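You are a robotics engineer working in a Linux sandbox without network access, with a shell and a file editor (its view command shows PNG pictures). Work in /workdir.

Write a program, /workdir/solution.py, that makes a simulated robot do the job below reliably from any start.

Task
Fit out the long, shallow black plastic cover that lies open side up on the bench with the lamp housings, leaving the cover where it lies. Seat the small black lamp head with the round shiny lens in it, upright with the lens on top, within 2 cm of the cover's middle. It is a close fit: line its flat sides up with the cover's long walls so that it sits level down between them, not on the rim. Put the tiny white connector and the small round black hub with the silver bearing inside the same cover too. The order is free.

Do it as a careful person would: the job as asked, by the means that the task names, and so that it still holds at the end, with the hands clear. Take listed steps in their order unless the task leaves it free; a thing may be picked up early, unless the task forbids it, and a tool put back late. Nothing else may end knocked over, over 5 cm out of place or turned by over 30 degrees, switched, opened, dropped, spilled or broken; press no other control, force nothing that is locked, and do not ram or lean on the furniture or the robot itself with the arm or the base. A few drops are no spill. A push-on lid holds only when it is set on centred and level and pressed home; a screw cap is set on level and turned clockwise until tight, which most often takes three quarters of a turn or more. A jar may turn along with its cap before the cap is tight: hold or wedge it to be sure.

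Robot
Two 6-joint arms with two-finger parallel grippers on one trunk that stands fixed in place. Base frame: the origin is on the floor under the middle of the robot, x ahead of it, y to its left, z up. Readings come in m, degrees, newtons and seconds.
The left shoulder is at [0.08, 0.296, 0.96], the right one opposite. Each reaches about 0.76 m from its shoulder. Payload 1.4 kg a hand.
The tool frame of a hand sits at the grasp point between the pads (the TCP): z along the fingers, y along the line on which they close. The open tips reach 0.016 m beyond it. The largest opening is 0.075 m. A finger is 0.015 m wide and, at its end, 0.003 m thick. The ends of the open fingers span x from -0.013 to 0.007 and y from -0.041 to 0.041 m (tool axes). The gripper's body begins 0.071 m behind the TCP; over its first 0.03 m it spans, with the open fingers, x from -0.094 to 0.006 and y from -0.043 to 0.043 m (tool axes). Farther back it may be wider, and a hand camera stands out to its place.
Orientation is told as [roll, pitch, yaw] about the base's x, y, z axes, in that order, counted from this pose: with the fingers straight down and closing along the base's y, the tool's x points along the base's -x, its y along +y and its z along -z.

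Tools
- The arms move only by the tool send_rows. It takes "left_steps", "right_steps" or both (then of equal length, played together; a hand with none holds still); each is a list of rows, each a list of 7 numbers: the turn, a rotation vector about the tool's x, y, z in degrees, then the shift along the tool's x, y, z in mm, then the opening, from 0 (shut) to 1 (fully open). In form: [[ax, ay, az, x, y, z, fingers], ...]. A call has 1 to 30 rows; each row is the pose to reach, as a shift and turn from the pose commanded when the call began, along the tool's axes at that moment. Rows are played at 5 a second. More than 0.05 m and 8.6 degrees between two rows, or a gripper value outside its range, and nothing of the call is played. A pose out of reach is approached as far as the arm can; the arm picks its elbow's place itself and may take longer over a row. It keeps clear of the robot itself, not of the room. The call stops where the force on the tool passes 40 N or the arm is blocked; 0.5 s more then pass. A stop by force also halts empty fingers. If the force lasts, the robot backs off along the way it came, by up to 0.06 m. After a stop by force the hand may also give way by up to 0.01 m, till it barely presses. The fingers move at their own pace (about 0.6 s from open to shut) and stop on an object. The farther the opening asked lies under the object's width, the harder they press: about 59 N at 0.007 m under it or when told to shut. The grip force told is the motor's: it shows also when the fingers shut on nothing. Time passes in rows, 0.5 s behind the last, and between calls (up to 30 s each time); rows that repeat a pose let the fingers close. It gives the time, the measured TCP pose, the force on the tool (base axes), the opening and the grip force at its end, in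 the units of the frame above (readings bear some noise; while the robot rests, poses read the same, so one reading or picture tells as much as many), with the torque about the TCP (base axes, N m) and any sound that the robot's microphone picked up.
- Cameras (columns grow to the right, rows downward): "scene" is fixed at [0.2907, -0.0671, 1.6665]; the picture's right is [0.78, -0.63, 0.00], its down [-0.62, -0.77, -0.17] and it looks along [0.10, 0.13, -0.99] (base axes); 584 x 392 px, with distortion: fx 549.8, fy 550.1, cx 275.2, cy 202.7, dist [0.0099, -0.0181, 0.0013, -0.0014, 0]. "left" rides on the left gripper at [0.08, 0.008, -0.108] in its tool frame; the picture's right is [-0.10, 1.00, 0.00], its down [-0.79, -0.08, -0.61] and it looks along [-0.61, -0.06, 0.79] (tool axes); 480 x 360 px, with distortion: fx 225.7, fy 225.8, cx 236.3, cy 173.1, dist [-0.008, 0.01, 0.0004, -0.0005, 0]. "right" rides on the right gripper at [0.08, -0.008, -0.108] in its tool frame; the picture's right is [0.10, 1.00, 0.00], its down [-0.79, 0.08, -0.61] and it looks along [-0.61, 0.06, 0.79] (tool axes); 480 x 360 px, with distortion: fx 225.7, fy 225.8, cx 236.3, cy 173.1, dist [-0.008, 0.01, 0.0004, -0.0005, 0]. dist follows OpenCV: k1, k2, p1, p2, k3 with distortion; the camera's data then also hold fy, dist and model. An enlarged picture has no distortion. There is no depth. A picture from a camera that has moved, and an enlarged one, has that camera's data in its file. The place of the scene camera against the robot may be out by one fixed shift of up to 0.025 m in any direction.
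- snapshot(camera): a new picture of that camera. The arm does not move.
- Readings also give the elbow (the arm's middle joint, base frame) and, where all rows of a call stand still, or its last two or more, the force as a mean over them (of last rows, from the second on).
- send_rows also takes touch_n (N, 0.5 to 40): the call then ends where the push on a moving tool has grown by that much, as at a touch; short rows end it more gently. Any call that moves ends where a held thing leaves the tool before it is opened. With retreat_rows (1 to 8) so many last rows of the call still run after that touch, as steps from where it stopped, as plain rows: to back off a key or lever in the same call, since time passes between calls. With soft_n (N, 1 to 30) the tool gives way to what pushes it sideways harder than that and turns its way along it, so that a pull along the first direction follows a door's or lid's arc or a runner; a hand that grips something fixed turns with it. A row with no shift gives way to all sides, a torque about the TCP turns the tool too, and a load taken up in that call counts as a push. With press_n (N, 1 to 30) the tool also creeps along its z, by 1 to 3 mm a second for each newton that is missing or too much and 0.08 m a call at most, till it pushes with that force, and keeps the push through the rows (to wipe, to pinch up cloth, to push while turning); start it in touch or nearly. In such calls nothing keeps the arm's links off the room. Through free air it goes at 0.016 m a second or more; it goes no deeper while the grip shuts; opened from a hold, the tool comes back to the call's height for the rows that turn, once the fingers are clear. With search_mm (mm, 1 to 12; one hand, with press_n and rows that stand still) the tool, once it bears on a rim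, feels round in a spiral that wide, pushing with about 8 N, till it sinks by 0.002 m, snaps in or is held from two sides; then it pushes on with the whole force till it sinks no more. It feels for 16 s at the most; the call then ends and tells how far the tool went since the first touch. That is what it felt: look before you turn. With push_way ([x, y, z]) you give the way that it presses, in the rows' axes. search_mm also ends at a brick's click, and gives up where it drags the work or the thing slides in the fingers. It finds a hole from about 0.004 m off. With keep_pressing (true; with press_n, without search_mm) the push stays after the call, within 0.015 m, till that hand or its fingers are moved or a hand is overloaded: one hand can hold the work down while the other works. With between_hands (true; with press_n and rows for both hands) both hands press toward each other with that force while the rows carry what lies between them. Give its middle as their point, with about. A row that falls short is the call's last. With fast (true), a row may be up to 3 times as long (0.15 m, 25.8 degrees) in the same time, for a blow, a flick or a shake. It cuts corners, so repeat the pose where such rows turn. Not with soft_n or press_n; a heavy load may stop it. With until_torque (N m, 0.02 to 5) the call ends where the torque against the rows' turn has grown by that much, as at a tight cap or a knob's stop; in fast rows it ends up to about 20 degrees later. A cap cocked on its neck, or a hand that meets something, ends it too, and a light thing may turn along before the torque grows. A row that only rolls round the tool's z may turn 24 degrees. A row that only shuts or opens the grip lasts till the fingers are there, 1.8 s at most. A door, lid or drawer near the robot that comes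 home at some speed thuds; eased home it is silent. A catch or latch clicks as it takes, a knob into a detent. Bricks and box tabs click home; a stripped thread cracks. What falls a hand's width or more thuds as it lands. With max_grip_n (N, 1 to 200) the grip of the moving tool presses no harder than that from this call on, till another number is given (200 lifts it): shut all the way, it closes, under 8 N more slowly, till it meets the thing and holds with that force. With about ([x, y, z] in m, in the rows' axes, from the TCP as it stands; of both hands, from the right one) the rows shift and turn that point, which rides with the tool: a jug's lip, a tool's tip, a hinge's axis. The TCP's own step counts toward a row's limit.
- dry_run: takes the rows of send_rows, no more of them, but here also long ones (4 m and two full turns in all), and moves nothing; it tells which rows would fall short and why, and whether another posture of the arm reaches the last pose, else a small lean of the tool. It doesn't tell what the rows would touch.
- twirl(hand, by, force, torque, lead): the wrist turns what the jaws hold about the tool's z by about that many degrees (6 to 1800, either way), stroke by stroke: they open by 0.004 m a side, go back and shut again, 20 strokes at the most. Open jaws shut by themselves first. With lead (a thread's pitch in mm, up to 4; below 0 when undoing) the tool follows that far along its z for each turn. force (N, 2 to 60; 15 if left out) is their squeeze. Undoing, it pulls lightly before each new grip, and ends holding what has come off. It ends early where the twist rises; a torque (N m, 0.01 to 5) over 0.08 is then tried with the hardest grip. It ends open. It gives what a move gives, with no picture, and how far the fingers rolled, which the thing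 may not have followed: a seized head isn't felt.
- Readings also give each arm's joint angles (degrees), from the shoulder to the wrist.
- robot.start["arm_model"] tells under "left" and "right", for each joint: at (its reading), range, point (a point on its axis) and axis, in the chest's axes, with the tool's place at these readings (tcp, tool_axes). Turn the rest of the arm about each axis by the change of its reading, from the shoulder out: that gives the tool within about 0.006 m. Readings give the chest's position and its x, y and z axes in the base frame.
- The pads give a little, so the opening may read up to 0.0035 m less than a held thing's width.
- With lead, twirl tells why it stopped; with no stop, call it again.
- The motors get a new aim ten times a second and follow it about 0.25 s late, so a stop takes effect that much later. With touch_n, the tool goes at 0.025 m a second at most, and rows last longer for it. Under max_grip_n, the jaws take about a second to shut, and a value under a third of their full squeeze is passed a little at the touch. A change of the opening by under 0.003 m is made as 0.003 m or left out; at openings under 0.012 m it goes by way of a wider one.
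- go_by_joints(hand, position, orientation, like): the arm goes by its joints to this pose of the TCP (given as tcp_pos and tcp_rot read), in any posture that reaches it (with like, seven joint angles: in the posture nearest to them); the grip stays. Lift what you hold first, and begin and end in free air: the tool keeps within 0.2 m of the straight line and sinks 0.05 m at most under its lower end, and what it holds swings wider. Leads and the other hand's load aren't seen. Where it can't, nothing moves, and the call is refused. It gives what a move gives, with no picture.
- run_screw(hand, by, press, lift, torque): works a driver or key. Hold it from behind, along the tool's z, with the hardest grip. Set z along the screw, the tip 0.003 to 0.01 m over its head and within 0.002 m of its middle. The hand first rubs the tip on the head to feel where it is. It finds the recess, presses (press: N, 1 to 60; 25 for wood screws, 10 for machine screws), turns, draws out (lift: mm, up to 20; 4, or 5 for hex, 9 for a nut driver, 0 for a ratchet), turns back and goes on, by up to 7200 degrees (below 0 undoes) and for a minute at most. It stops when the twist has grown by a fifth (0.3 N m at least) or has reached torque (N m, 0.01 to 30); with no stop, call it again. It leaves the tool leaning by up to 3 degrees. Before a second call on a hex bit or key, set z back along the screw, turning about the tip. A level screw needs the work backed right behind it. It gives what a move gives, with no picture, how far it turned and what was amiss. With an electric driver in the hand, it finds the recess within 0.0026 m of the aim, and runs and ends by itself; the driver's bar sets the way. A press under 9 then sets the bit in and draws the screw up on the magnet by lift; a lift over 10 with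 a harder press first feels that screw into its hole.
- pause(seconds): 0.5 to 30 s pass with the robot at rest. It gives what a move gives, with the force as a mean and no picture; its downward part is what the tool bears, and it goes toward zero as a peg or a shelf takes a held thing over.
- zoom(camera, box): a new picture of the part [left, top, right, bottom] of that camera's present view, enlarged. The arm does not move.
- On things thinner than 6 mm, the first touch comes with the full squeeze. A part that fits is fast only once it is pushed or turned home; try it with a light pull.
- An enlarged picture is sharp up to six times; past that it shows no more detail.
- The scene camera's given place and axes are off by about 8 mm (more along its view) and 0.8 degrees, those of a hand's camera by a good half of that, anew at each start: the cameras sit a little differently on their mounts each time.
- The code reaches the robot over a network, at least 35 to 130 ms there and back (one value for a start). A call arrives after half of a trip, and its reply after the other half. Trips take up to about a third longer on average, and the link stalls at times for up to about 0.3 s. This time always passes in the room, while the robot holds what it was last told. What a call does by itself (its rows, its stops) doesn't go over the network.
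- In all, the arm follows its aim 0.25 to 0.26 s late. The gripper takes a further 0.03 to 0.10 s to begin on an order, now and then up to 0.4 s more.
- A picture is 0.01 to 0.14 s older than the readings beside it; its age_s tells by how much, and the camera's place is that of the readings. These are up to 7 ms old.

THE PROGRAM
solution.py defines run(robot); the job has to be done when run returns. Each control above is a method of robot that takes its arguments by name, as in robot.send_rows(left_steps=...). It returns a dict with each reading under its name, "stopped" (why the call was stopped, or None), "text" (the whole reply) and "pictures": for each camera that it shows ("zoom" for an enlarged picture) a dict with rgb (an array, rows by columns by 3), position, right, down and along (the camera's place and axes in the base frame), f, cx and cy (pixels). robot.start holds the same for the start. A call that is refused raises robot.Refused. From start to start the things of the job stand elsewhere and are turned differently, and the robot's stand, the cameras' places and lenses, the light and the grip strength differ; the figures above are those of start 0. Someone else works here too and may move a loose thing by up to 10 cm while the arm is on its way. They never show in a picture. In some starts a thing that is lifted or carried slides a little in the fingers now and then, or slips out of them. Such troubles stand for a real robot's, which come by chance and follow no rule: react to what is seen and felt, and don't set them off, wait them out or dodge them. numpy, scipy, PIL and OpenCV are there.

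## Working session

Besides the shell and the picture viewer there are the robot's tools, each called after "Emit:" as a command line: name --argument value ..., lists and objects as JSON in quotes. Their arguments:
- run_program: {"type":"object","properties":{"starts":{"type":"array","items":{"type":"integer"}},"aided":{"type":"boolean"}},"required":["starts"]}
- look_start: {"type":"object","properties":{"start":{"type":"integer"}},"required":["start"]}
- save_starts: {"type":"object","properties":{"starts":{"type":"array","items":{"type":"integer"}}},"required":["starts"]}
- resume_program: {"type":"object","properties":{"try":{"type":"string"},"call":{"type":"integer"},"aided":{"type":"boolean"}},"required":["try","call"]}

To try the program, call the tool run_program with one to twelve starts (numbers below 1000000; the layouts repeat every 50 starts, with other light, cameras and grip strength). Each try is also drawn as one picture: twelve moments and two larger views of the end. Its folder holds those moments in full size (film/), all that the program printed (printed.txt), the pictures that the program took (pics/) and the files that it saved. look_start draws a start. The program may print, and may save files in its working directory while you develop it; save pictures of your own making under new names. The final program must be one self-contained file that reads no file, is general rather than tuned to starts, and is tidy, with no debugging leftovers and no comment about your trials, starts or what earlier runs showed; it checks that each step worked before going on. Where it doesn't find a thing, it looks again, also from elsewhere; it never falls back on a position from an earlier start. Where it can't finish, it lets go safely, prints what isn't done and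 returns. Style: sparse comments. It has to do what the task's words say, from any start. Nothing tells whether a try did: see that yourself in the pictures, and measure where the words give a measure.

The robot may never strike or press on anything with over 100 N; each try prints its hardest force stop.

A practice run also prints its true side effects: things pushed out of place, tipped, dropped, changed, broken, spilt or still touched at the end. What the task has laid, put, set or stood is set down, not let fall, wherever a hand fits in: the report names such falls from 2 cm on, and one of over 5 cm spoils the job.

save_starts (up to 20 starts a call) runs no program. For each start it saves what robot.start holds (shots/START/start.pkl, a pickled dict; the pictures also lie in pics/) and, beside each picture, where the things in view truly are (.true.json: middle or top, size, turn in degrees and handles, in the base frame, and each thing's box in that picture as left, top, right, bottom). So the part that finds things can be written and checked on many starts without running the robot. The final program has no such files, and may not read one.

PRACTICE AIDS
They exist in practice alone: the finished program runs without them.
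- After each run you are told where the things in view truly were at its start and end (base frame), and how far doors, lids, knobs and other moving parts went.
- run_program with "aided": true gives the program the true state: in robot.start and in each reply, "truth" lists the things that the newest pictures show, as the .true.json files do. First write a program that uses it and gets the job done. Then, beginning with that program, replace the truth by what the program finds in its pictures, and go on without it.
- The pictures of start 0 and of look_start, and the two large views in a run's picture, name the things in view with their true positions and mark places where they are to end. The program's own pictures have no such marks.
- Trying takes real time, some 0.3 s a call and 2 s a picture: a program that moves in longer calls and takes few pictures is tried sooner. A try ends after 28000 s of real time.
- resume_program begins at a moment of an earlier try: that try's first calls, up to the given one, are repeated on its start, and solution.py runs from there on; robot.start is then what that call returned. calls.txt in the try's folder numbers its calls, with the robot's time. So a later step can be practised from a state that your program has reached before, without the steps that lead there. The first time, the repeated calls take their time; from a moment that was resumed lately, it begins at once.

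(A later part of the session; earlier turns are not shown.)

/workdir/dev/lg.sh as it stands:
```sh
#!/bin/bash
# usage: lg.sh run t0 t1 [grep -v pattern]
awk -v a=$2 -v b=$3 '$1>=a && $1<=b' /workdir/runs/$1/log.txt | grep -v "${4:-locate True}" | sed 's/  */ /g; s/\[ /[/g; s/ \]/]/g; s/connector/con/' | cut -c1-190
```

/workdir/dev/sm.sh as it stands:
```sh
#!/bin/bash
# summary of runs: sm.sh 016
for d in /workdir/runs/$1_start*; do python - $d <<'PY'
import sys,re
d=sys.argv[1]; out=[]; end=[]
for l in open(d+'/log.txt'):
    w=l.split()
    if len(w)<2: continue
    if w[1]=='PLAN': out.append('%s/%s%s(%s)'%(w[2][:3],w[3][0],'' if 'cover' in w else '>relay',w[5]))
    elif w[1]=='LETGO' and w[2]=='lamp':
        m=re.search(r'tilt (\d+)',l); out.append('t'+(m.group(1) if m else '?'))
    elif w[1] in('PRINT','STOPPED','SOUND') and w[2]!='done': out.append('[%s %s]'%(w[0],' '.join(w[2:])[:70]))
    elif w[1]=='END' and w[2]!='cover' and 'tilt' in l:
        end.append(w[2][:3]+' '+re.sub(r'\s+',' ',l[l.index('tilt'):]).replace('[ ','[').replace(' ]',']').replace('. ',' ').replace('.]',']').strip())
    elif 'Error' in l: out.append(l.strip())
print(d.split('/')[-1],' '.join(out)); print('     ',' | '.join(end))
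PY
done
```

Emit:
run_program --starts '[129,131,132,136,137,155,163,165,174,177,184,185]' --aided true

```text
start 129: the program ran to its end; ended at 277 s after 273 calls; force stops 0; side effects: none; picture: runs/031_start129/film.png
truly, at the start (base frame, m): lamp head middle [0.51, 0.046, 0.778], turned -54.0 degrees; black yoke cover middle [0.583, -0.016, 0.761], turned -139.0 degrees; dropped connector middle [0.482, -0.017, 0.753], turned 101.0 degrees; red-dot spindle hub middle [0.512, 0.16, 0.761], turned 145.0 degrees; insulating tape middle [0.417, 0.148, 0.759], turned 45.0 degrees; red-dot hub bearing middle [0.512, 0.16, 0.775], slid to 0.0 (shut 0.0, open 0.007); black lamp housing middle [0.748, 0.131, 0.845], turned 31.0 degrees
truly, at the end (base frame, m): lamp head middle [0.576, -0.014, 0.791], turned -50.0 degrees; black yoke cover middle [0.583, -0.015, 0.761], turned -140.0 degrees; dropped connector middle [0.635, 0.003, 0.757], turned 143.0 degrees; red-dot spindle hub middle [0.608, 0.023, 0.77], turned 137.0 degrees; black lamp housing middle [0.665, 0.529, 0.845], turned 55.0 degrees
truly, parts that move: red-dot hub bearing slides from 0 (shut) to 7 (open) mm: 0 at the start, 0 to 0 on the way, 0 at the end
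276 done

start 131: the program ran to its end; ended at 262 s after 247 calls; force stops 0; side effects: none; picture: runs/031_start131/film.png
truly, at the start (base frame, m): lamp head middle [0.468, -0.061, 0.778], turned -145.0 degrees; black yoke cover middle [0.637, -0.009, 0.761], turned 173.0 degrees; dropped connector middle [0.426, -0.02, 0.753], turned 171.0 degrees; red-dot spindle hub middle [0.553, 0.143, 0.761], turned 76.0 degrees; insulating tape middle [0.417, 0.148, 0.759], turned 45.0 degrees; red-dot hub bearing middle [0.553, 0.143, 0.775], slid to 0.0 (shut 0.0, open 0.007); black lamp housing middle [0.748, 0.131, 0.845], turned 31.0 degrees
truly, at the end (base frame, m): lamp head middle [0.632, -0.004, 0.791], turned -96.0 degrees; black yoke cover middle [0.637, -0.009, 0.761], turned 174.0 degrees; dropped connector middle [0.614, -0.024, 0.757], turned 103.0 degrees; red-dot spindle hub middle [0.683, -0.002, 0.771], turned 96.0 degrees; black lamp housing middle [0.665, 0.529, 0.845], turned 55.0 degrees
truly, parts that move: red-dot hub bearing slides from 0 (shut) to 7 (open) mm: 0 at the start, 0 to 0 on the way, 0 at the end
262 done

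start 132: the program ran to its end; ended at 221 s after 220 calls; force stops 0; side effects: none; picture: runs/031_start132/film.png
truly, at the start (base frame, m): lamp head middle [0.518, 0.089, 0.778], turned -53.0 degrees; black yoke cover middle [0.658, -0.05, 0.761], turned 13.0 degrees; dropped connector middle [0.489, -0.072, 0.753], turned 48.0 degrees; red-dot spindle hub middle [0.561, 0.208, 0.761], turned 139.0 degrees; insulating tape middle [0.417, 0.148, 0.759], turned 45.0 degrees; red-dot hub bearing middle [0.561, 0.208, 0.775], slid to 0.0 (shut 0.0, open 0.007); black lamp housing middle [0.748, 0.131, 0.845], turned 31.0 degrees
truly, at the end (base frame, m): lamp head middle [0.663, -0.042, 0.791], turned -75.0 degrees; black yoke cover middle [0.657, -0.049, 0.761], turned 15.0 degrees; dropped connector middle [0.618, -0.078, 0.757], turned 7.0 degrees; red-dot spindle hub middle [0.611, -0.046, 0.77], turned 148.0 degrees; black lamp housing middle [0.665, 0.529, 0.845], turned 55.0 degrees
truly, parts that move: red-dot hub bearing slides from 0 (shut) to 7 (open) mm: 0 at the start, 0 to 0 on the way, 0 at the end
220 done

start 136: the program ran to its end; ended at 220 s after 210 calls; force stops 0; side effects: none; picture: runs/031_start136/film.png
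truly, at the start (base frame, m): lamp head middle [0.313, 0.025, 0.778], turned 46.0 degrees; black yoke cover middle [0.431, -0.048, 0.761], turned -130.0 degrees; dropped connector middle [0.265, 0.093, 0.753], turned -60.0 degrees; red-dot spindle hub middle [0.484, 0.266, 0.761], turned -34.0 degrees; insulating tape middle [0.311, 0.184, 0.759], turned 45.0 degrees; red-dot hub bearing middle [0.484, 0.266, 0.775], slid to 0.0 (shut 0.0, open 0.007); black lamp housing middle [0.642, 0.167, 0.845], turned 31.0 degrees
truly, at the end (base frame, m): lamp head middle [0.422, -0.05, 0.791], turned 50.0 degrees; black yoke cover middle [0.431, -0.048, 0.761], turned -130.0 degrees; dropped connector middle [0.451, 0.0, 0.757], turned -38.0 degrees; red-dot spindle hub middle [0.47, -0.024, 0.77], turned -59.0 degrees; black lamp housing middle [0.559, 0.564, 0.845], turned 55.0 degrees; insulating tape middle [0.311, 0.184, 0.759], turned 45.0 degrees
truly, parts that move: red-dot hub bearing slides from 0 (shut) to 7 (open) mm: 0 at the start, 0 to 0 on the way, 0 at the end
219 done

start 137: the program ran to its end; ended at 288 s after 260 calls; force stops 0; side effects: none; picture: runs/031_start137/film.png
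truly, at the start (base frame, m): lamp head middle [0.46, -0.018, 0.778], turned -42.0 degrees; black yoke cover middle [0.597, 0.051, 0.761], turned 155.0 degrees; dropped connector middle [0.264, 0.098, 0.753], turned -84.0 degrees; red-dot spindle hub middle [0.405, 0.282, 0.761], turned 45.0 degrees; insulating tape middle [0.347, 0.219, 0.759], turned 45.0 degrees; red-dot hub bearing middle [0.405, 0.282, 0.775], slid to 0.0 (shut 0.0, open 0.007); black lamp housing middle [0.678, 0.202, 0.845], turned 31.0 degrees
truly, at the end (base frame, m): lamp head middle [0.592, 0.047, 0.791], turned -25.0 degrees; black yoke cover middle [0.598, 0.05, 0.761], turned 155.0 degrees; red-dot spindle hub middle [0.634, 0.018, 0.77], turned 64.0 degrees; insulating tape middle [0.347, 0.219, 0.759], turned 45.0 degrees
truly, parts that move: red-dot hub bearing slides from 0 (shut) to 7 (open) mm: 0 at the start, 0 to 0 on the way, 0 at the end
214 the lamp is not where it was
287 done

start 155: the program ran to its end; ended at 281 s after 293 calls; force stops 0; side effects: none; picture: runs/031_start155/film.png
truly, at the start (base frame, m): lamp head middle [0.439, 0.012, 0.778], turned 149.0 degrees; black yoke cover middle [0.582, -0.084, 0.761], turned 62.0 degrees; dropped connector middle [0.364, -0.018, 0.753], turned -56.0 degrees; red-dot spindle hub middle [0.586, 0.175, 0.761], turned 155.0 degrees; insulating tape middle [0.417, 0.148, 0.759], turned 45.0 degrees; red-dot hub bearing middle [0.586, 0.175, 0.775], slid to 0.0 (shut 0.0, open 0.007); black lamp housing middle [0.748, 0.131, 0.845], turned 31.0 degrees
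truly, at the end (base frame, m): lamp head middle [0.578, -0.074, 0.791], turned 152.0 degrees; black yoke cover middle [0.58, -0.083, 0.761], turned 62.0 degrees; dropped connector middle [0.574, -0.135, 0.757], turned 155.0 degrees; red-dot spindle hub middle [0.547, -0.116, 0.77], turned 177.0 degrees
truly, parts that move: red-dot hub bearing slides from 0 (shut) to 7 (open) mm: 0 at the start, 0 to 0 on the way, 0 at the end
280 done

start 163: the program ran to its end; ended at 313 s after 295 calls; force stops 0; side effects: none; picture: runs/031_start163/film.png
truly, at the start (base frame, m): lamp head middle [0.367, -0.011, 0.778], turned -103.0 degrees; black yoke cover middle [0.62, -0.115, 0.761], turned -128.0 degrees; dropped connector middle [0.552, 0.023, 0.753], turned -132.0 degrees; red-dot spindle hub middle [0.569, 0.218, 0.761], turned -113.0 degrees; insulating tape middle [0.417, 0.148, 0.759], turned 45.0 degrees; red-dot hub bearing middle [0.569, 0.218, 0.775], slid to 0.0 (shut 0.0, open 0.007)
truly, at the end (base frame, m): lamp head middle [0.612, -0.117, 0.791], turned -128.0 degrees; black yoke cover middle [0.62, -0.115, 0.761], turned -128.0 degrees; red-dot spindle hub middle [0.637, -0.071, 0.77], turned 104.0 degrees; black lamp housing middle [0.665, 0.529, 0.845], turned 55.0 degrees; insulating tape middle [0.417, 0.148, 0.759], turned 45.0 degrees
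truly, parts that move: red-dot hub bearing slides from 0 (shut) to 7 (open) mm: 0 at the start, 0 to 0 on the way, 0 at the end
192 the hub is not where it was
312 done

start 165: the program ran to its end; ended at 304 s after 266 calls; force stops 0; side effects: none; picture: runs/031_start165/film.png
truly, at the start (base frame, m): lamp head middle [0.537, 0.065, 0.778], turned 117.0 degrees; black yoke cover middle [0.52, -0.091, 0.761], turned 50.0 degrees; dropped connector middle [0.476, -0.039, 0.753], turned 169.0 degrees; red-dot spindle hub middle [0.671, 0.009, 0.761], turned -41.0 degrees; insulating tape middle [0.417, 0.148, 0.759], turned 45.0 degrees; red-dot hub bearing middle [0.671, 0.009, 0.775], slid to 0.0 (shut 0.0, open 0.007)
truly, at the end (base frame, m): lamp head middle [0.52, -0.08, 0.791], turned 141.0 degrees; black yoke cover middle [0.519, -0.09, 0.761], turned 51.0 degrees; dropped connector middle [0.474, -0.117, 0.757], turned 146.0 degrees; red-dot spindle hub middle [0.504, -0.129, 0.771], turned 18.0 degrees
truly, parts that move: red-dot hub bearing slides from 0 (shut) to 7 (open) mm: 0 at the start, 0 to 0 on the way, 0 at the end
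303 done

start 174: the program ran to its end; ended at 285 s after 292 calls; force stops 0; side effects: none; picture: runs/031_start174/film.png
truly, at the start (base frame, m): lamp head middle [0.491, 0.001, 0.778], turned 171.0 degrees; black yoke cover middle [0.369, -0.132, 0.761], turned -74.0 degrees; dropped connector middle [0.375, 0.101, 0.753], turned -4.0 degrees; red-dot spindle hub middle [0.584, 0.133, 0.761], turned -10.0 degrees; insulating tape middle [0.45, 0.16, 0.759], turned 0.0 degrees; red-dot hub bearing middle [0.584, 0.133, 0.775], slid to 0.0 (shut 0.0, open 0.007); black lamp housing middle [0.672, -0.086, 0.845], turned -14.0 degrees
truly, at the end (base frame, m): lamp head middle [0.379, -0.141, 0.791], turned 106.0 degrees; black yoke cover middle [0.37, -0.132, 0.761], turned -74.0 degrees; dropped connector middle [0.374, -0.079, 0.757], turned 10.0 degrees; red-dot spindle hub middle [0.344, -0.091, 0.77], turned -105.0 degrees
truly, parts that move: red-dot hub bearing slides from 0 (shut) to 7 (open) mm: 0 at the start, 0 to 0 on the way, 0 at the end
285 done

start 177: the program ran to its end; ended at 1198 s after 1160 calls; force stops 0; side effects: yoke was pushed out of place; picture: runs/031_start177/film.png
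truly, at the start (base frame, m): lamp head middle [0.458, 0.069, 0.778], turned -150.0 degrees; black yoke cover middle [0.498, -0.061, 0.761], turned 23.0 degrees; dropped connector middle [0.364, -0.025, 0.753], turned 164.0 degrees; red-dot spindle hub middle [0.366, 0.173, 0.761], turned 122.0 degrees; black lamp housing middle [0.524, 0.529, 0.845], turned 55.0 degrees; insulating tape middle [0.276, 0.148, 0.759], turned 45.0 degrees; red-dot hub bearing middle [0.366, 0.173, 0.775], slid to 0.0 (shut 0.0, open 0.007); black lamp housing middle [0.607, 0.131, 0.845], turned 31.0 degrees
truly, at the end (base frame, m): lamp head middle [0.526, -0.13, 0.787], turned 177.0 degrees; black yoke cover middle [0.513, -0.12, 0.76], turned -3.0 degrees; dropped connector middle [0.469, -0.139, 0.759], turned -104.0 degrees; red-dot spindle hub middle [0.473, -0.105, 0.775], turned -77.0 degrees; black lamp housing middle [0.524, 0.529, 0.845], turned 55.0 degrees
truly, parts that move: red-dot hub bearing slides from 0 (shut) to 7 (open) mm: 0 at the start, 0 to 0 on the way, 0 at the end
237 the lamp does not go down into its place
351 the right arm stopped: stopped in row 1 (right hand): the held thing left the tool; the commanded pose is now the measured one
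448 the right hand does not get to its place
550 the fingers get no sound grip on the hub
656 the fingers get no sound grip on the hub
806 the right hand does not get to its place
840 the right hand does not get to its place
882 the fingers get no sound grip on the hub
933 the fingers get no sound grip on the hub
982 the cover is not where it was
1003 the right hand does not get to its place
1197 not done: lamp

start 184: the program ran to its end; ended at 269 s after 247 calls; force stops 0; side effects: none; picture: runs/031_start184/film.png
truly, at the start (base frame, m): lamp head middle [0.33, 0.09, 0.778], turned -132.0 degrees; black yoke cover middle [0.465, -0.113, 0.761], turned -45.0 degrees; dropped connector middle [0.378, 0.015, 0.753], turned -83.0 degrees; red-dot spindle hub middle [0.454, 0.15, 0.761], turned 108.0 degrees; insulating tape middle [0.382, 0.184, 0.759], turned 45.0 degrees; red-dot hub bearing middle [0.454, 0.15, 0.775], slid to 0.0 (shut 0.0, open 0.007); black lamp housing middle [0.713, 0.167, 0.845], turned 31.0 degrees
truly, at the end (base frame, m): lamp head middle [0.475, -0.111, 0.791], turned 134.0 degrees; black yoke cover middle [0.466, -0.111, 0.761], turned -46.0 degrees; dropped connector middle [0.415, -0.088, 0.757], turned -124.0 degrees; red-dot spindle hub middle [0.446, -0.07, 0.77], turned 34.0 degrees; black lamp housing middle [0.63, 0.564, 0.845], turned 55.0 degrees; insulating tape middle [0.382, 0.184, 0.759], turned 45.0 degrees
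truly, parts that move: red-dot hub bearing slides from 0 (shut) to 7 (open) mm: 0 at the start, 0 to 0 on the way, 0 at the end
79 the connector is not where it was
268 done

start 185: the program ran to its end; ended at 316 s after 307 calls; force stops 0; side effects: none; picture: runs/031_start185/film.png
truly, at the start (base frame, m): lamp head middle [0.314, 0.068, 0.778], turned -156.0 degrees; black yoke cover middle [0.565, -0.097, 0.761], turned -147.0 degrees; dropped connector middle [0.394, -0.064, 0.753], turned 122.0 degrees; red-dot spindle hub middle [0.526, 0.113, 0.761], turned 153.0 degrees; insulating tape middle [0.347, 0.148, 0.759], turned 45.0 degrees; red-dot hub bearing middle [0.526, 0.113, 0.775], slid to 0.0 (shut 0.0, open 0.007); black lamp housing middle [0.678, 0.131, 0.845], turned 31.0 degrees
truly, at the end (base frame, m): lamp head middle [0.56, -0.094, 0.791], turned -148.0 degrees; black yoke cover middle [0.565, -0.096, 0.761], turned -147.0 degrees; dropped connector middle [0.539, -0.097, 0.757], turned -56.0 degrees; red-dot spindle hub middle [0.595, -0.06, 0.77], turned 85.0 degrees; black lamp housing middle [0.595, 0.529, 0.845], turned 55.0 degrees; insulating tape middle [0.347, 0.148, 0.759], turned 45.0 degrees
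truly, parts that move: red-dot hub bearing slides from 0 (shut) to 7 (open) mm: 0 at the start, 0 to 0 on the way, 0 at the end
200 the lamp is not in the hand
315 done
```

```bash
cd /workdir; dev/sm.sh 031
```

```text
031_start129 con/l(7.4) hub/l(1.8) lam/r(1.7) t6 lam/r(2.0) t5
      con tilt 0 z [4 10] rel [-51.4 19.6 7] | hub tilt 18 z [3 38] rel [-43.6 -13 20] | lam tilt 5 z [11 71] rel [4.7 -5.3 41]
031_start131 hub/l(5.8) con/l(11.4) lam/l(3.4) t3
      con tilt 0 z [4 10] rel [21.3 17.3 7] | hub tilt 19 z [3 39] rel [-45 -11.8 21] | lam tilt 3 z [11 70] rel [5.5 -4.4 41]
031_start132 con/r(7.4) hub/l(2.8) lam/r(4.0) t5
      con tilt 0 z [4 10] rel [-45.2 -17.9 7] | hub tilt 18 z [1 39] rel [-43.7 14.8 20] | lam tilt 5 z [10 71] rel [7.6 5.2 41]
031_start136 con/l(1.9) hub/l(1.0) lam/r(1.1) t5
      con tilt 0 z [4 10] rel [-49.6 -15.5 7] | hub tilt 18 z [2 39] rel [-43.5 14.4 20] | lam tilt 5 z [10 71] rel [7.3 -5.6 41]
031_start137 con/r(6.7) hub/l(3.4) lam/l(1.4) [213.6 the lamp is not where it was] lam/l(1.3) t4
      con tilt 0 z [4 10] rel [19.5 10.2 7] | hub tilt 18 z [4 37] rel [-46.2 13.8 20] | lam tilt 4 z [11 71] rel [4.2 5.3 41]
031_start155 con/r(2.3) hub/l(4.1) lam/r(2.7) t7 lam/r(1.5) t5
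      con tilt 0 z [4 10] rel [-48.7 -19.1 7] | hub tilt 17 z [2 39] rel [-44.6 13.6 20] | lam tilt 5 z [11 71] rel [7 6 41]
031_start163 con/r(7.4) hub/l>relay(0.6) hub/r(2.4) [192.5 the hub is not where it was] hub/r(2.5) lam/r(2.2) t3
      con tilt 0 z [4 10] rel [25.7 -16.7 7] | hub tilt 17 z [2 39] rel [-45.1 -13.7 20] | lam tilt 3 z [11 70] rel [6.5 -5.1 41]
031_start165 con/r(1.8) lam/r(1.2) t5 hub/l>relay(2.9) hub/r(7.3)
      con tilt 0 z [4 10] rel [-49.3 18 7] | hub tilt 18 z [2 39] rel [-39.7 -12.9 21] | lam tilt 5 z [10 71] rel [8.4 5.5 41]
031_start174 con/l(2.0) hub/l(3.8) lam/l(1.5) t8 lam/l(1.1) t7
      con tilt 0 z [4 10] rel [-49.8 18.5 7] | hub tilt 17 z [2 39] rel [-46.6 -13.7 20] | lam tilt 7 z [9 72] rel [11.1 6.2 41]
031_start177 con/r(2.2) hub/r(1.3) lam/r(1.1) [237.4 the lamp does not go down into its place] t0 hub/r(2.5) [351.2 stopped in row 1 (right hand): the held thing left the tool; the comma] [351.2 the right arm stopped: stopped in row 1 (right hand): the held thing l] hub/r(2.3) [447.9 the right hand does not get to its place] hub/r(3.0) [550.2 the fingers get no sound grip on the hub] hub/r(3.0) [655.7 the fingers get no sound grip on the hub] hub/r(1.4) hub/r(3.2) [805.5 the right hand does not get to its place] hub/r(0.9) [840.1 the right hand does not get to its place] hub/r(0.9) [882.1 the fingers get no sound grip on the hub] hub/r(0.9) [932.9 the fingers get no sound grip on the hub] hub/r(2.7) [981.6 the cover is not where it was] [1003.2 the right hand does not get to its place] hub/r(2.6) lam/r(1.7) t7 lam/r(4.5) t7 [1197.3 not done: lamp]
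      con tilt 9 z [4 13] rel [-42.9 -21.3 9] | hub tilt 14 z [8 43] rel [-40.7 12.9 25] | lam tilt 15 z [1 74] rel [13.5 -9.3 37]
031_start184 con/r(2.7) [79.2 the connector is not where it was] con/l(4.1) hub/l(0.9) lam/r(3.1) t6
      con tilt 0 z [4 10] rel [-52 -20.7 7] | hub tilt 17 z [3 38] rel [-43.4 14.1 20] | lam tilt 6 z [10 72] rel [6.3 6.5 41]
031_start185 con/r(4.9) hub/r(1.7) lam/r(1.3) [200.0 stopped in row 4 (right hand): the held thing left the tool; the comma] [200.0 the lamp is not in the hand] lam/r(1.7) t4 lam/r(1.1) t4
      con tilt 0 z [4 10] rel [22.4 -13.3 7] | hub tilt 17 z [2 39] rel [-44.8 -13.9 20] | lam tilt 4 z [11 71] rel [3.1 -4.4 41]
```

```bash
cd /workdir; dev/lg.sh 031_start177 172 275 "locate\|lamp 0" | cut -c1-200
```

```text
 172.7 move #152 r [461.9 -82.6 113.1] r[0.2 -30.1 89.] miss [1.7 0.4 3.] [0.3 -0.5 -0.1] open 42.3 F [2.0, 0.8, -0.1]
 172.7 fit #56 hub 0.67 [471.6 -71.2 12.8] r[-4.3 -4.7 22.5] moved [-0.1 -0.4 2.8] | true [452. -66.] yaw 139.0 tilt 18 z [2. 39.] rel [-44.3 13.4 21.]
 179.3 move #155 r [272.1 -512.1 270.] r[-0. -25. -45.] miss [-1.3 0.7 -0.6] [-0. 0.1 0.2] open 42.3 F [-0.8, 1.4, -1.6]
 180.1 mosaic #57
 180.1 fit #-1 cover 0.80 [516.8 -62.9 0.] r[0. 0. 22.9] moved [0. 0.6 0.] | true [498. -61.] yaw 23.0 tilt 0 z [0. 22.]
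 180.1 find lamp [0.64, 0.6, 0.6, 0.4, 0.4, 0.39, 0.39] [476.2 68.4 0.] r[0. 0. 28.2] | true [458. 69.] yaw -150.0 tilt 0 z [0. 56.]
 180.1 fit #-1 hub 0.75 [468.4 -69.2 11.5] r[-13.4 1.5 22.6] moved [-3.1 1.4 -0.8] | true [452. -66.] yaw 139.0 tilt 18 z [2. 39.] rel [-44.3 13.4 21.]
 180.1 fit #-1 con 0.76 [477.7 -98.2 4.7] r[-1.1 16.1 -73.5] moved [-0.2 -1.6 0.5] | true [460. -95.] yaw -79.0 tilt 0 z [4. 10.] rel [-48.3 -16.4 7.]
 180.1 survey {'con': True, 'hub': True, 'lamp': False} rise 0.014227130329734772
 180.1 cover [516.8 -62.9 0.] r[0. 0. 22.9] [-0. 0. 0.] r[0. 0. -0.] | true [498. -61.] yaw 23.0 tilt 0 z [0. 22.]
 180.1 lamp [476.2 68.4 0.] r[0. 0. 28.7] [13.7 136.7 0.] r[0. 0. 5.8] | true [458. 69.] yaw -150.0 tilt 0 z [0. 56.]
 180.1 hub [468.4 -69.2 11.5] r[-13.4 1.5 22.6] [-47. 13. 11.5] r[-13.4 1.5 -0.3] | true [452. -66.] yaw 139.0 tilt 18 z [2. 39.] rel [-44.3 13.4 21.]
 180.1 con [477.7 -98.2 4.7] r[-1.1 16.1 -73.5] [-49.8 -17.3 4.7] r[-1.1 16.1 -96.4] | true [460. -95.] yaw -79.0 tilt 0 z [4. 10.] rel [-48.3 -16.4 7.]
 180.1 option lamp cover right 1.1 [4.5 -0. 13.]
 180.1 PLAN lamp right cost 1.1 [472.7 66.5 43.] r[0. -25. 28.7] cover [4.5 -0. 13.] height 0.038 via [0.5 0.]
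 188.2 move #167 r [284.3 -100.8 270.] r[0. -25. 41.6] miss [0.5 1.4 0.2] [0.1 0.4 0.2] open 42.3 F [-0.3, -1.9, -3.2]
 190.0 jaws 0.075 0.075 0.0
 193.3 move #170 r [452.1 48.2 143.] r[0. -25. 28.7] miss [-1.2 1. 2.2] [0.2 -0.3 0.2] open 75.0 F [-5.3, -5.3, -1.6]
 195.9 move #173 r [472.7 66.3 88.] r[0. -25. 29.7] miss [-1.2 0.3 0.8] [-0.2 0.1 -0.3] open 75.0 F [-4.2, -2.0, 1.0]
 198.1 move #176 r [472.8 66.5 43.] r[0. -25. 30.2] miss [0.1 0.4 1.6] [0.2 0.2 -0.1] open 75.0 F [-0.3, 0.7, 1.0]
 201.1 jaws 0 0.0557 36.5
 201.1 grip [13.4 0. 39.1] in cover [13.7 135.9 -0.2] r[0.1 0.1 7.4]
 203.1 move #182 r [472.6 66.2 79.1] r[0. -25. 29.] miss [-2.5 -1.6 -4.7] [-0.7 0.7 0.5] open 55.2 F [-1.4, -2.0, -3.2]
 203.1 grip [13.4 0. 39.1] in cover [10.7 133.7 32.7] r[-0.3 1. 6.4]
 205.5 move #185 r [494.7 1.7 79.1] r[0. -25. 25.8] miss [-1.9 -3.4 -4.8] [-0.6 0.6 -0.1] open 55.2 F [2.8, 3.1, -2.1]
 205.5 grip [13.4 0. 39.1] in cover [4.1 68.9 34.] r[-0.1 0.8 2.9]
 208.0 move #188 r [517. -62.8 79.1] r[0. -25. 22.9] miss [-1.7 0.9 -1.5] [0.3 0.5 0.1] open 55.2 F [6.2, 3.6, -1.6]
 208.0 grip [13.4 0. 39.1] in cover [1.8 2.8 38.3] r[0.5 0.2 0.1]
 208.0 fit #69 cover 0.40 [515.3 -61.3 -0.9] r[0.2 0.1 22.7] moved [-1.5 1.6 -0.9] | true [521. -116.] yaw 24.0 tilt 9 z [-11. 31.]
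 208.0 fit #70 cover 0.45 [518.1 -58.1 0.] r[0.1 -0. 25.] moved [1.3 4.8 0.] | true [521. -116.] yaw 24.0 tilt 9 z [-11. 31.]
 208.0 grip [13.4 0. 39.1] in cover [1.8 2.8 38.3] r[0.5 0.2 0.1]
 210.2 move #193 r [515.8 -60.2 73.] r[-4.4 -24.9 24.8] miss [-1.5 3.7 1.2] [0.7 0.2 0.1] open 55.2 F [-4.8, -4.0, -0.3]
 210.2 fit #73 cover 0.53 [516.1 -60.8 -0.1] r[0.2 0. 23.1] moved [-0.7 2.1 -0.1] | true [522. -118.] yaw 25.0 tilt 9 z [-12. 30.]
 210.2 fit #74 cover 0.53 [516.1 -60.8 0.1] r[0. 0. 23.2] moved [-0.7 2.1 0.1] | true [522. -118.] yaw 25.0 tilt 9 z [-12. 30.]
 210.2 grip [13.4 0. 39.1] in cover [5.2 0.6 33.7] r[-3.3 -0.2 -0.2]
 212.4 move #196 r [515.5 -59.6 58.] r[-3.7 -25.2 24.3] miss [2.5 1.2 10.3] [0.2 -0.7 -0.] open 55.2 F [1.2, 0.7, 5.3]
 212.4 fit #77 cover 0.51 [515.6 -61.5 0.1] r[0.1 0. 22.8] moved [-1.2 1.4 0.1] | true [523. -119.] yaw 25.0 tilt 9 z [-12. 30.]
 212.4 fit #78 cover 0.52 [513.4 -62.4 0.6] r[-0.1 -0. 23.] moved [-3.5 0.5 0.6] | true [523. -119.] yaw 25.0 tilt 9 z [-12. 30.]
 212.4 grip [13.4 0. 39.1] in cover [8.4 1. 27.9] r[-3.3 -1. 0.1]
 214.0 trim [-3.2 -2.4 -10.9]
 214.0 fit #81 cover 0.49 [516.1 -61.3 0.2] r[0.1 -0.1 23.1] moved [-0.7 1.6 0.2] | true [523. -119.] yaw 25.0 tilt 9 z [-12. 30.]
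 214.0 fit #82 cover 0.51 [514.1 -62.2 0.3] r[-0. 0. 23.3] moved [-2.7 0.7 0.3] | true [523. -119.] yaw 25.0 tilt 9 z [-12. 30.]
 214.0 grip [13.4 0. 39.1] in cover [7.9 0.8 28.1] r[-3.3 -1.1 -0.2]
 216.1 move #202 r [514.9 -60.1 52.4] r[-3.7 -26.1 24.3] miss [3.7 1.9 15.7] [0.1 -0.9 0.] open 55.2 F [1.5, 1.7, 7.6]
 216.1 fit #85 cover 0.53 [515.5 -61.8 0.1] r[0. -0.1 23.2] moved [-1.3 1.1 0.1] | true [523. -119.] yaw 25.0 tilt 9 z [-12. 30.]
 216.1 fit #86 cover 0.55 [514.3 -61.8 0.3] r[0. 0.1 23.9] moved [-2.5 1.1 0.3] | true [523. -119.] yaw 25.0 tilt 9 z [-12. 30.]
 216.1 grip [13.4 0. 39.1] in cover [9.8 0.3 27.4] r[-3.5 -1.9 -0.1]
 218.3 move #205 r [513.9 -60.5 49.9] r[-3.9 -26.9 24.6] miss [5.5 2.2 17.2] [0.5 -1.3 0.1] open 55.2 F [0.9, 0.2, 8.6]
 218.3 fit #89 cover 0.52 [515.5 -62.2 -0.1] r[0.1 0.1 22.9] moved [-1.3 0.7 -0.1] | true [523. -119.] yaw 25.0 tilt 9 z [-12. 30.]
 218.3 fit #90 cover 0.55 [513.3 -62.7 0.2] r[-0. 0. 23.8] moved [-3.6 0.2 0.2] | true [523. -119.] yaw 25.0 tilt 9 z [-12. 30.]
 218.3 grip [13.4 0. 39.1] in cover [11.1 -0.2 26.5] r[-3.6 -3.4 0.1]
 218.3 sink short 13.5
 220.0 move #208 r [515.1 -59.8 73.] r[-4.4 -24.9 24.7] miss [-1.4 -0.7 -2.8] [-0.1 0.2 -0.1] open 55.2 F [-5.5, -4.0, 0.1]
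 220.0 fit #93 cover 0.54 [517.6 -61.7 0.3] r[0. -0.1 23.4] moved [0.8 1.2 0.3] | true [523. -119.] yaw 24.0 tilt 9 z [-12. 30.]
 220.0 fit #94 cover 0.57 [519.4 -60.9 -0.6] r[0.1 -0. 24.1] moved [2.6 2. -0.6] | true [523. -119.] yaw 24.0 tilt 9 z [-12. 30.]
 220.0 grip [13.4 0. 39.1] in cover [1.3 -0.3 27.5] r[-3.9 0.5 -0.6]
 221.7 move #211 r [516.3 -59.6 73.] r[-4.4 -24.9 25.1] miss [0. -0.2 -0.5] [-0.1 0.1 -0.3] open 55.2 F [-0.2, -0.2, -3.3]
 221.7 fit #97 cover 0.53 [516.4 -62. 0.3] r[0. -0. 23.1] moved [-0.4 0.9 0.3] | true [523. -119.] yaw 24.0 tilt 9 z [-12. 30.]
 221.7 fit #98 cover 0.56 [515. -62.3 1.1] r[-0.1 -0.1 23.1] moved [-1.8 0.6 1.1] | true [523. -119.] yaw 24.0 tilt 9 z [-12. 30.]
 221.7 grip [13.4 0. 39.1] in cover [5. -0.5 30.9] r[-4. 0.1 -0.1]
 223.7 move #214 r [515.7 -59.6 58.] r[-4.4 -24.8 24.8] miss [2.6 1.7 8.6] [0.4 -0.7 0.2] open 55.2 F [1.7, 0.6, 4.0]
 223.7 fit #101 cover 0.54 [515.7 -62.3 -0.1] r[0. 0. 23.] moved [-1.1 0.6 -0.1] | true [523. -119.] yaw 24.0 tilt 9 z [-12. 30.]
 223.7 fit #102 cover 0.58 [518.6 -60.8 0.8] r[-0. -0.1 22.1] moved [1.8 2.1 0.8] | true [523. -119.] yaw 24.0 tilt 9 z [-12. 30.]
 223.7 grip [13.4 0. 39.1] in cover [6.6 0.4 25.8] r[-3.8 -0.7 1.1]
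 225.3 trim [-1.8 -1.1 -8.8]
 225.3 fit #105 cover 0.53 [516. -61.5 -0.1] r[0.1 -0. 22.6] moved [-0.8 1.4 -0.1] | true [523. -119.] yaw 24.0 tilt 9 z [-12. 30.]
 225.3 fit #106 cover 0.53 [516.2 -61.4 0.1] r[0. 0. 22.6] moved [-0.6 1.5 0.1] | true [523. -119.] yaw 24.0 tilt 9 z [-12. 30.]
 225.3 grip [13.4 0. 39.1] in cover [9.5 -0. 26.8] r[-4. -0.8 0.6]
 227.5 move #220 r [514.8 -59.7 52.4] r[-4.4 -25.7 25.1] miss [3.9 2.1 14.3] [0.6 -1. 0.1] open 55.2 F [0.5, 0.9, 6.6]
 227.5 fit #109 cover 0.57 [516.1 -61.7 -0.2] r[0.2 0.1 22.8] moved [-0.7 1.2 -0.2] | true [523. -119.] yaw 24.0 tilt 9 z [-12. 30.]
 227.5 fit #110 cover 0.59 [512.5 -63.2 0.3] r[-0. 0. 23.1] moved [-4.3 -0.3 0.3] | true [523. -119.] yaw 24.0 tilt 9 z [-12. 30.]
 227.5 grip [13.4 0. 39.1] in cover [9.4 0.1 26.6] r[-4. -2.1 0.5]
 229.7 move #223 r [514.1 -60.2 49.8] r[-4.4 -27. 25.2] miss [4.2 2. 17.] [0.5 -0.8 -0.] open 55.2 F [1.8, 2.0, 8.2]
 229.7 fit #113 cover 0.54 [515.1 -62. 0.2] r[0.1 -0.1 23.2] moved [-1.7 0.9 0.2] | true [523. -119.] yaw 24.0 tilt 9 z [-12. 30.]
 229.7 fit #114 cover 0.58 [512.4 -63.2 0.5] r[-0.1 -0. 23.3] moved [-4.5 -0.3 0.5] | true [523. -119.] yaw 24.0 tilt 9 z [-12. 30.]
 229.7 grip [13.4 0. 39.1] in cover [10.6 -0.1 25.9] r[-3.8 -2.9 0.1]
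 229.7 sink short 12.9
 231.3 move #226 r [514.7 -59.8 73.] r[-4.4 -24.9 24.9] miss [-0.3 -0.4 -1.3] [-0.4 0.1 0.2] open 55.2 F [0.9, -1.3, -0.1]
 231.3 fit #117 cover 0.58 [515.7 -61.8 0.6] r[0. -0.1 22.7] moved [-1.1 1.1 0.6] | true [523. -119.] yaw 24.0 tilt 9 z [-12. 30.]
 231.3 fit #118 cover 0.59 [519.7 -59.8 0.5] r[-0. -0.1 24.5] moved [2.9 3. 0.5] | true [523. -119.] yaw 24.0 tilt 9 z [-12. 30.]
 231.3 grip [13.4 0. 39.1] in cover [3.3 0.1 29.4] r[-4.1 0.5 0.8]
 233.4 move #229 r [515.3 -59.4 58.] r[-4.5 -24.5 25.3] miss [-0.5 0.3 8.9] [0.2 -0.2 0.] open 55.2 F [-4.5, -2.9, 2.8]
 233.4 fit #121 cover 0.58 [516.9 -61.5 1.2] r[-0.1 -0.2 22.8] moved [0. 1.4 1.2] | true [523. -119.] yaw 24.0 tilt 9 z [-12. 30.]
 233.4 fit #122 cover 0.61 [519.6 -60.5 1.2] r[-0.1 -0.1 22.6] moved [2.8 2.4 1.2] | true [523. -119.] yaw 24.0 tilt 9 z [-12. 30.]
 233.4 grip [13.4 0. 39.1] in cover [3.8 0.6 25.9] r[-4. 0.2 0.7]
 235.3 move #232 r [515.8 -59.3 52.5] r[-4.4 -24.8 25.3] miss [0.4 -1. 14.] [0. -0.1 -0.3] open 55.2 F [-1.4, -1.3, 6.5]
 235.3 fit #125 cover 0.54 [516.1 -61.1 0.7] r[0.1 -0.1 23.] moved [-0.7 1.8 0.7] | true [523. -119.] yaw 24.0 tilt 9 z [-12. 30.]
 235.3 fit #126 cover 0.56 [517.4 -60.1 1.1] r[-0.1 -0.1 24.3] moved [0.6 2.8 1.1] | true [523. -119.] yaw 24.0 tilt 9 z [-12. 30.]
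 235.3 grip [13.4 0. 39.1] in cover [4.7 0.2 26.2] r[-4.1 -0. 0.5]
 237.4 move #235 r [515.3 -59.2 50.] r[-4.5 -25. 25.2] miss [0.8 0.6 16.9] [0.2 -0.2 0.] open 55.2 F [-0.4, 0.0, 8.2]
 237.4 fit #129 cover 0.60 [517. -61. 1.4] r[-0. -0.2 22.8] moved [0.2 1.8 1.4] | true [523. -119.] yaw 24.0 tilt 9 z [-12. 30.]
 237.4 fit #130 cover 0.60 [517.1 -61. 1.3] r[-0.1 -0.2 22.8] moved [0.3 1.9 1.3] | true [523. -119.] yaw 24.0 tilt 9 z [-12. 30.]
 237.4 grip [13.4 0. 39.1] in cover [4.7 0.5 25.3] r[-3.9 -0.1 0.7]
 237.4 sink short 12.3
 237.4 PRINT the lamp does not go down into its place
 239.0 move #238 r [515.8 -58.6 79.] r[-4.3 -25. 25.2] miss [-2.5 -2. -4.4] [-0.4 0.7 -0.] open 55.2 F [2.9, 2.3, -3.2]
 239.0 grip [13.4 0. 39.1] in cover [0.5 0.4 33.3] r[-4.1 0.7 0.7]
 241.3 move #241 r [494.7 1.7 79.1] r[0. -25. 25.8] miss [1.2 -0.7 0.7] [-0.3 -0.2 -0.] open 55.2 F [-4.2, -3.7, -0.7]
 241.3 grip [13.4 0. 39.1] in cover [11.5 62.9 38.1] r[-0.6 -0.2 2.8]
 244.2 move #244 r [472.6 66.2 79.1] r[0. -25. 29.] miss [0.5 0.5 0.2] [0.1 -0.5 -0.1] open 55.2 F [-3.6, -4.6, -1.5]
 244.2 grip [13.4 0. 39.1] in cover [14.7 135.6 37.1] r[-0.2 -0.3 6.3]
 246.2 move #247 r [472.6 66.2 56.1] r[0. -25. 29.] miss [1.1 0.5 10.1] [-0.3 -0.5 0.] open 55.2 F [1.9, 2.3, 4.7]
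 246.2 grip [13.4 0. 39.1] in cover [14. 136.3 25.8] r[-0.6 -0.3 6.4]
 248.8 move #250 r [472.2 66.4 39.6] r[-0.6 -25.3 29.4] miss [1.1 1.9 24.7] [0.4 -0.5 -0.] open 55.2 F [0.1, 1.9, 9.8]
 248.8 grip [13.4 0. 39.1] in cover [14.9 137.8 24.2] r[-0.4 -1. 6.5]
 251.4 move #253 r [471.8 66.1 37.] r[-0.4 -26. 29.4] miss [1.3 2.7 27.7] [0.6 -0.7 0.] open 55.2 F [1.9, 2.2, 11.6]
 251.4 grip [13.4 0. 39.1] in cover [15.7 138.1 23.8] r[-0.2 -1.9 6.5]
 251.4 sink short 23.8
 253.6 jaws 0.0672 0.0672 0.1
 253.6 LETGO lamp [15.7 138.1 23.8] r[-0.2 -1.9 6.5] | true [454. 70.] yaw -151.0 tilt 0 z [0. 56.]
 255.6 move #257 r [462.7 59.5 106.6] r[-0.5 -26.1 29.4] miss [3.5 1.9 5.8] [1.1 -0.6 0.1] open 67.2 F [2.6, 3.5, -0.9]
 262.2 move #258 r [272.1 -512.1 270.] r[-0. -25. -45.] miss [-0.9 -2.2 -1.7] [-0. 0.5 -0.] open 67.2 F [-0.3, 2.6, -2.8]
 263.0 mosaic #145
 263.0 fit #-1 cover 0.31 [517.4 -61.1 0.] r[0. 0. 23.3] moved [0.6 0.7 0.] | true [523. -119.] yaw 24.0 tilt 9 z [-12. 30.]
 263.0 find cover [0.42, 0.35, 0.18, 0.17, 0.16, 0.15, 0.14] None | true [523. -119.] yaw 24.0 tilt 9 z [-12. 30.]
 263.0 find lamp [0.62, 0.6, 0.59, 0.55, 0.54, 0.53, 0.28] [468.6 70.2 0.] r[0. 0. 21.2] | true [454. 70.] yaw -151.0 tilt 0 z [0. 56.]
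 263.0 fit #-1 hub 0.19 [471.9 -69.1 0.] r[0. 0. 22.8] moved [3.5 0.1 0.] | true [479. -126.] yaw 140.0 tilt 10 z [7. 38.] rel [-43. 11.5 23.]
 263.0 find hub [0.58, 0.53, 0.41, 0] [501.2 -130. 0.] r[0. 0. 0.] | true [479. -126.] yaw 140.0 tilt 10 z [7. 38.] rel [-43. 11.5 23.]
 263.0 fit #-1 con 0.12 [478.3 -97. -0.2] r[0. 0. -70.5] moved [0.7 1.2 -0.2] | true [485. -154.] yaw -79.0 tilt 9 z [1. 10.] rel [-49. -16.5 5.]
 263.0 find con [0.65, 0.62, 0.62, 0.62, 0.52, 0.5, 0.39] [504.6 -160.1 0.] r[0. 0. 103.2] | true [485. -154.] yaw -79.0 tilt 9 z [1. 10.] rel [-49. -16.5 5.]
 263.0 survey {'con': False, 'hub': False, 'lamp': False} rise 0.014227130329734772
 263.0 lamp [471.5 69. 0.] r[0. 0. 28.5] | true [454. 70.] yaw -151.0 tilt 0 z [0. 56.]
 263.0 hub [501.2 -130. 0.] r[0. 0. 0.] | true [479. -126.] yaw 140.0 tilt 10 z [7. 38.] rel [-43. 11.5 23.]
 263.0 con [504.6 -160.1 0.] r[0. 0. 103.2] | true [485. -154.] yaw -79.0 tilt 9 z [1. 10.] rel [-49. -16.5 5.]
 273.2 move #270 l [349.8 377.6 270.] r[-0. -25. 15.] miss [-0.2 0.6 -1.9] [-0.2 0.3 -0.] open 75.0 F [-2.6, -0.1, -1.7]
 273.2 mosaic #146
 273.2 find cover [0.19, 0.18, 0.15, 0.15, 0.15, 0.15, 0.14] None | true [523. -119.] yaw 24.0 tilt 9 z [-12. 30.]
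```

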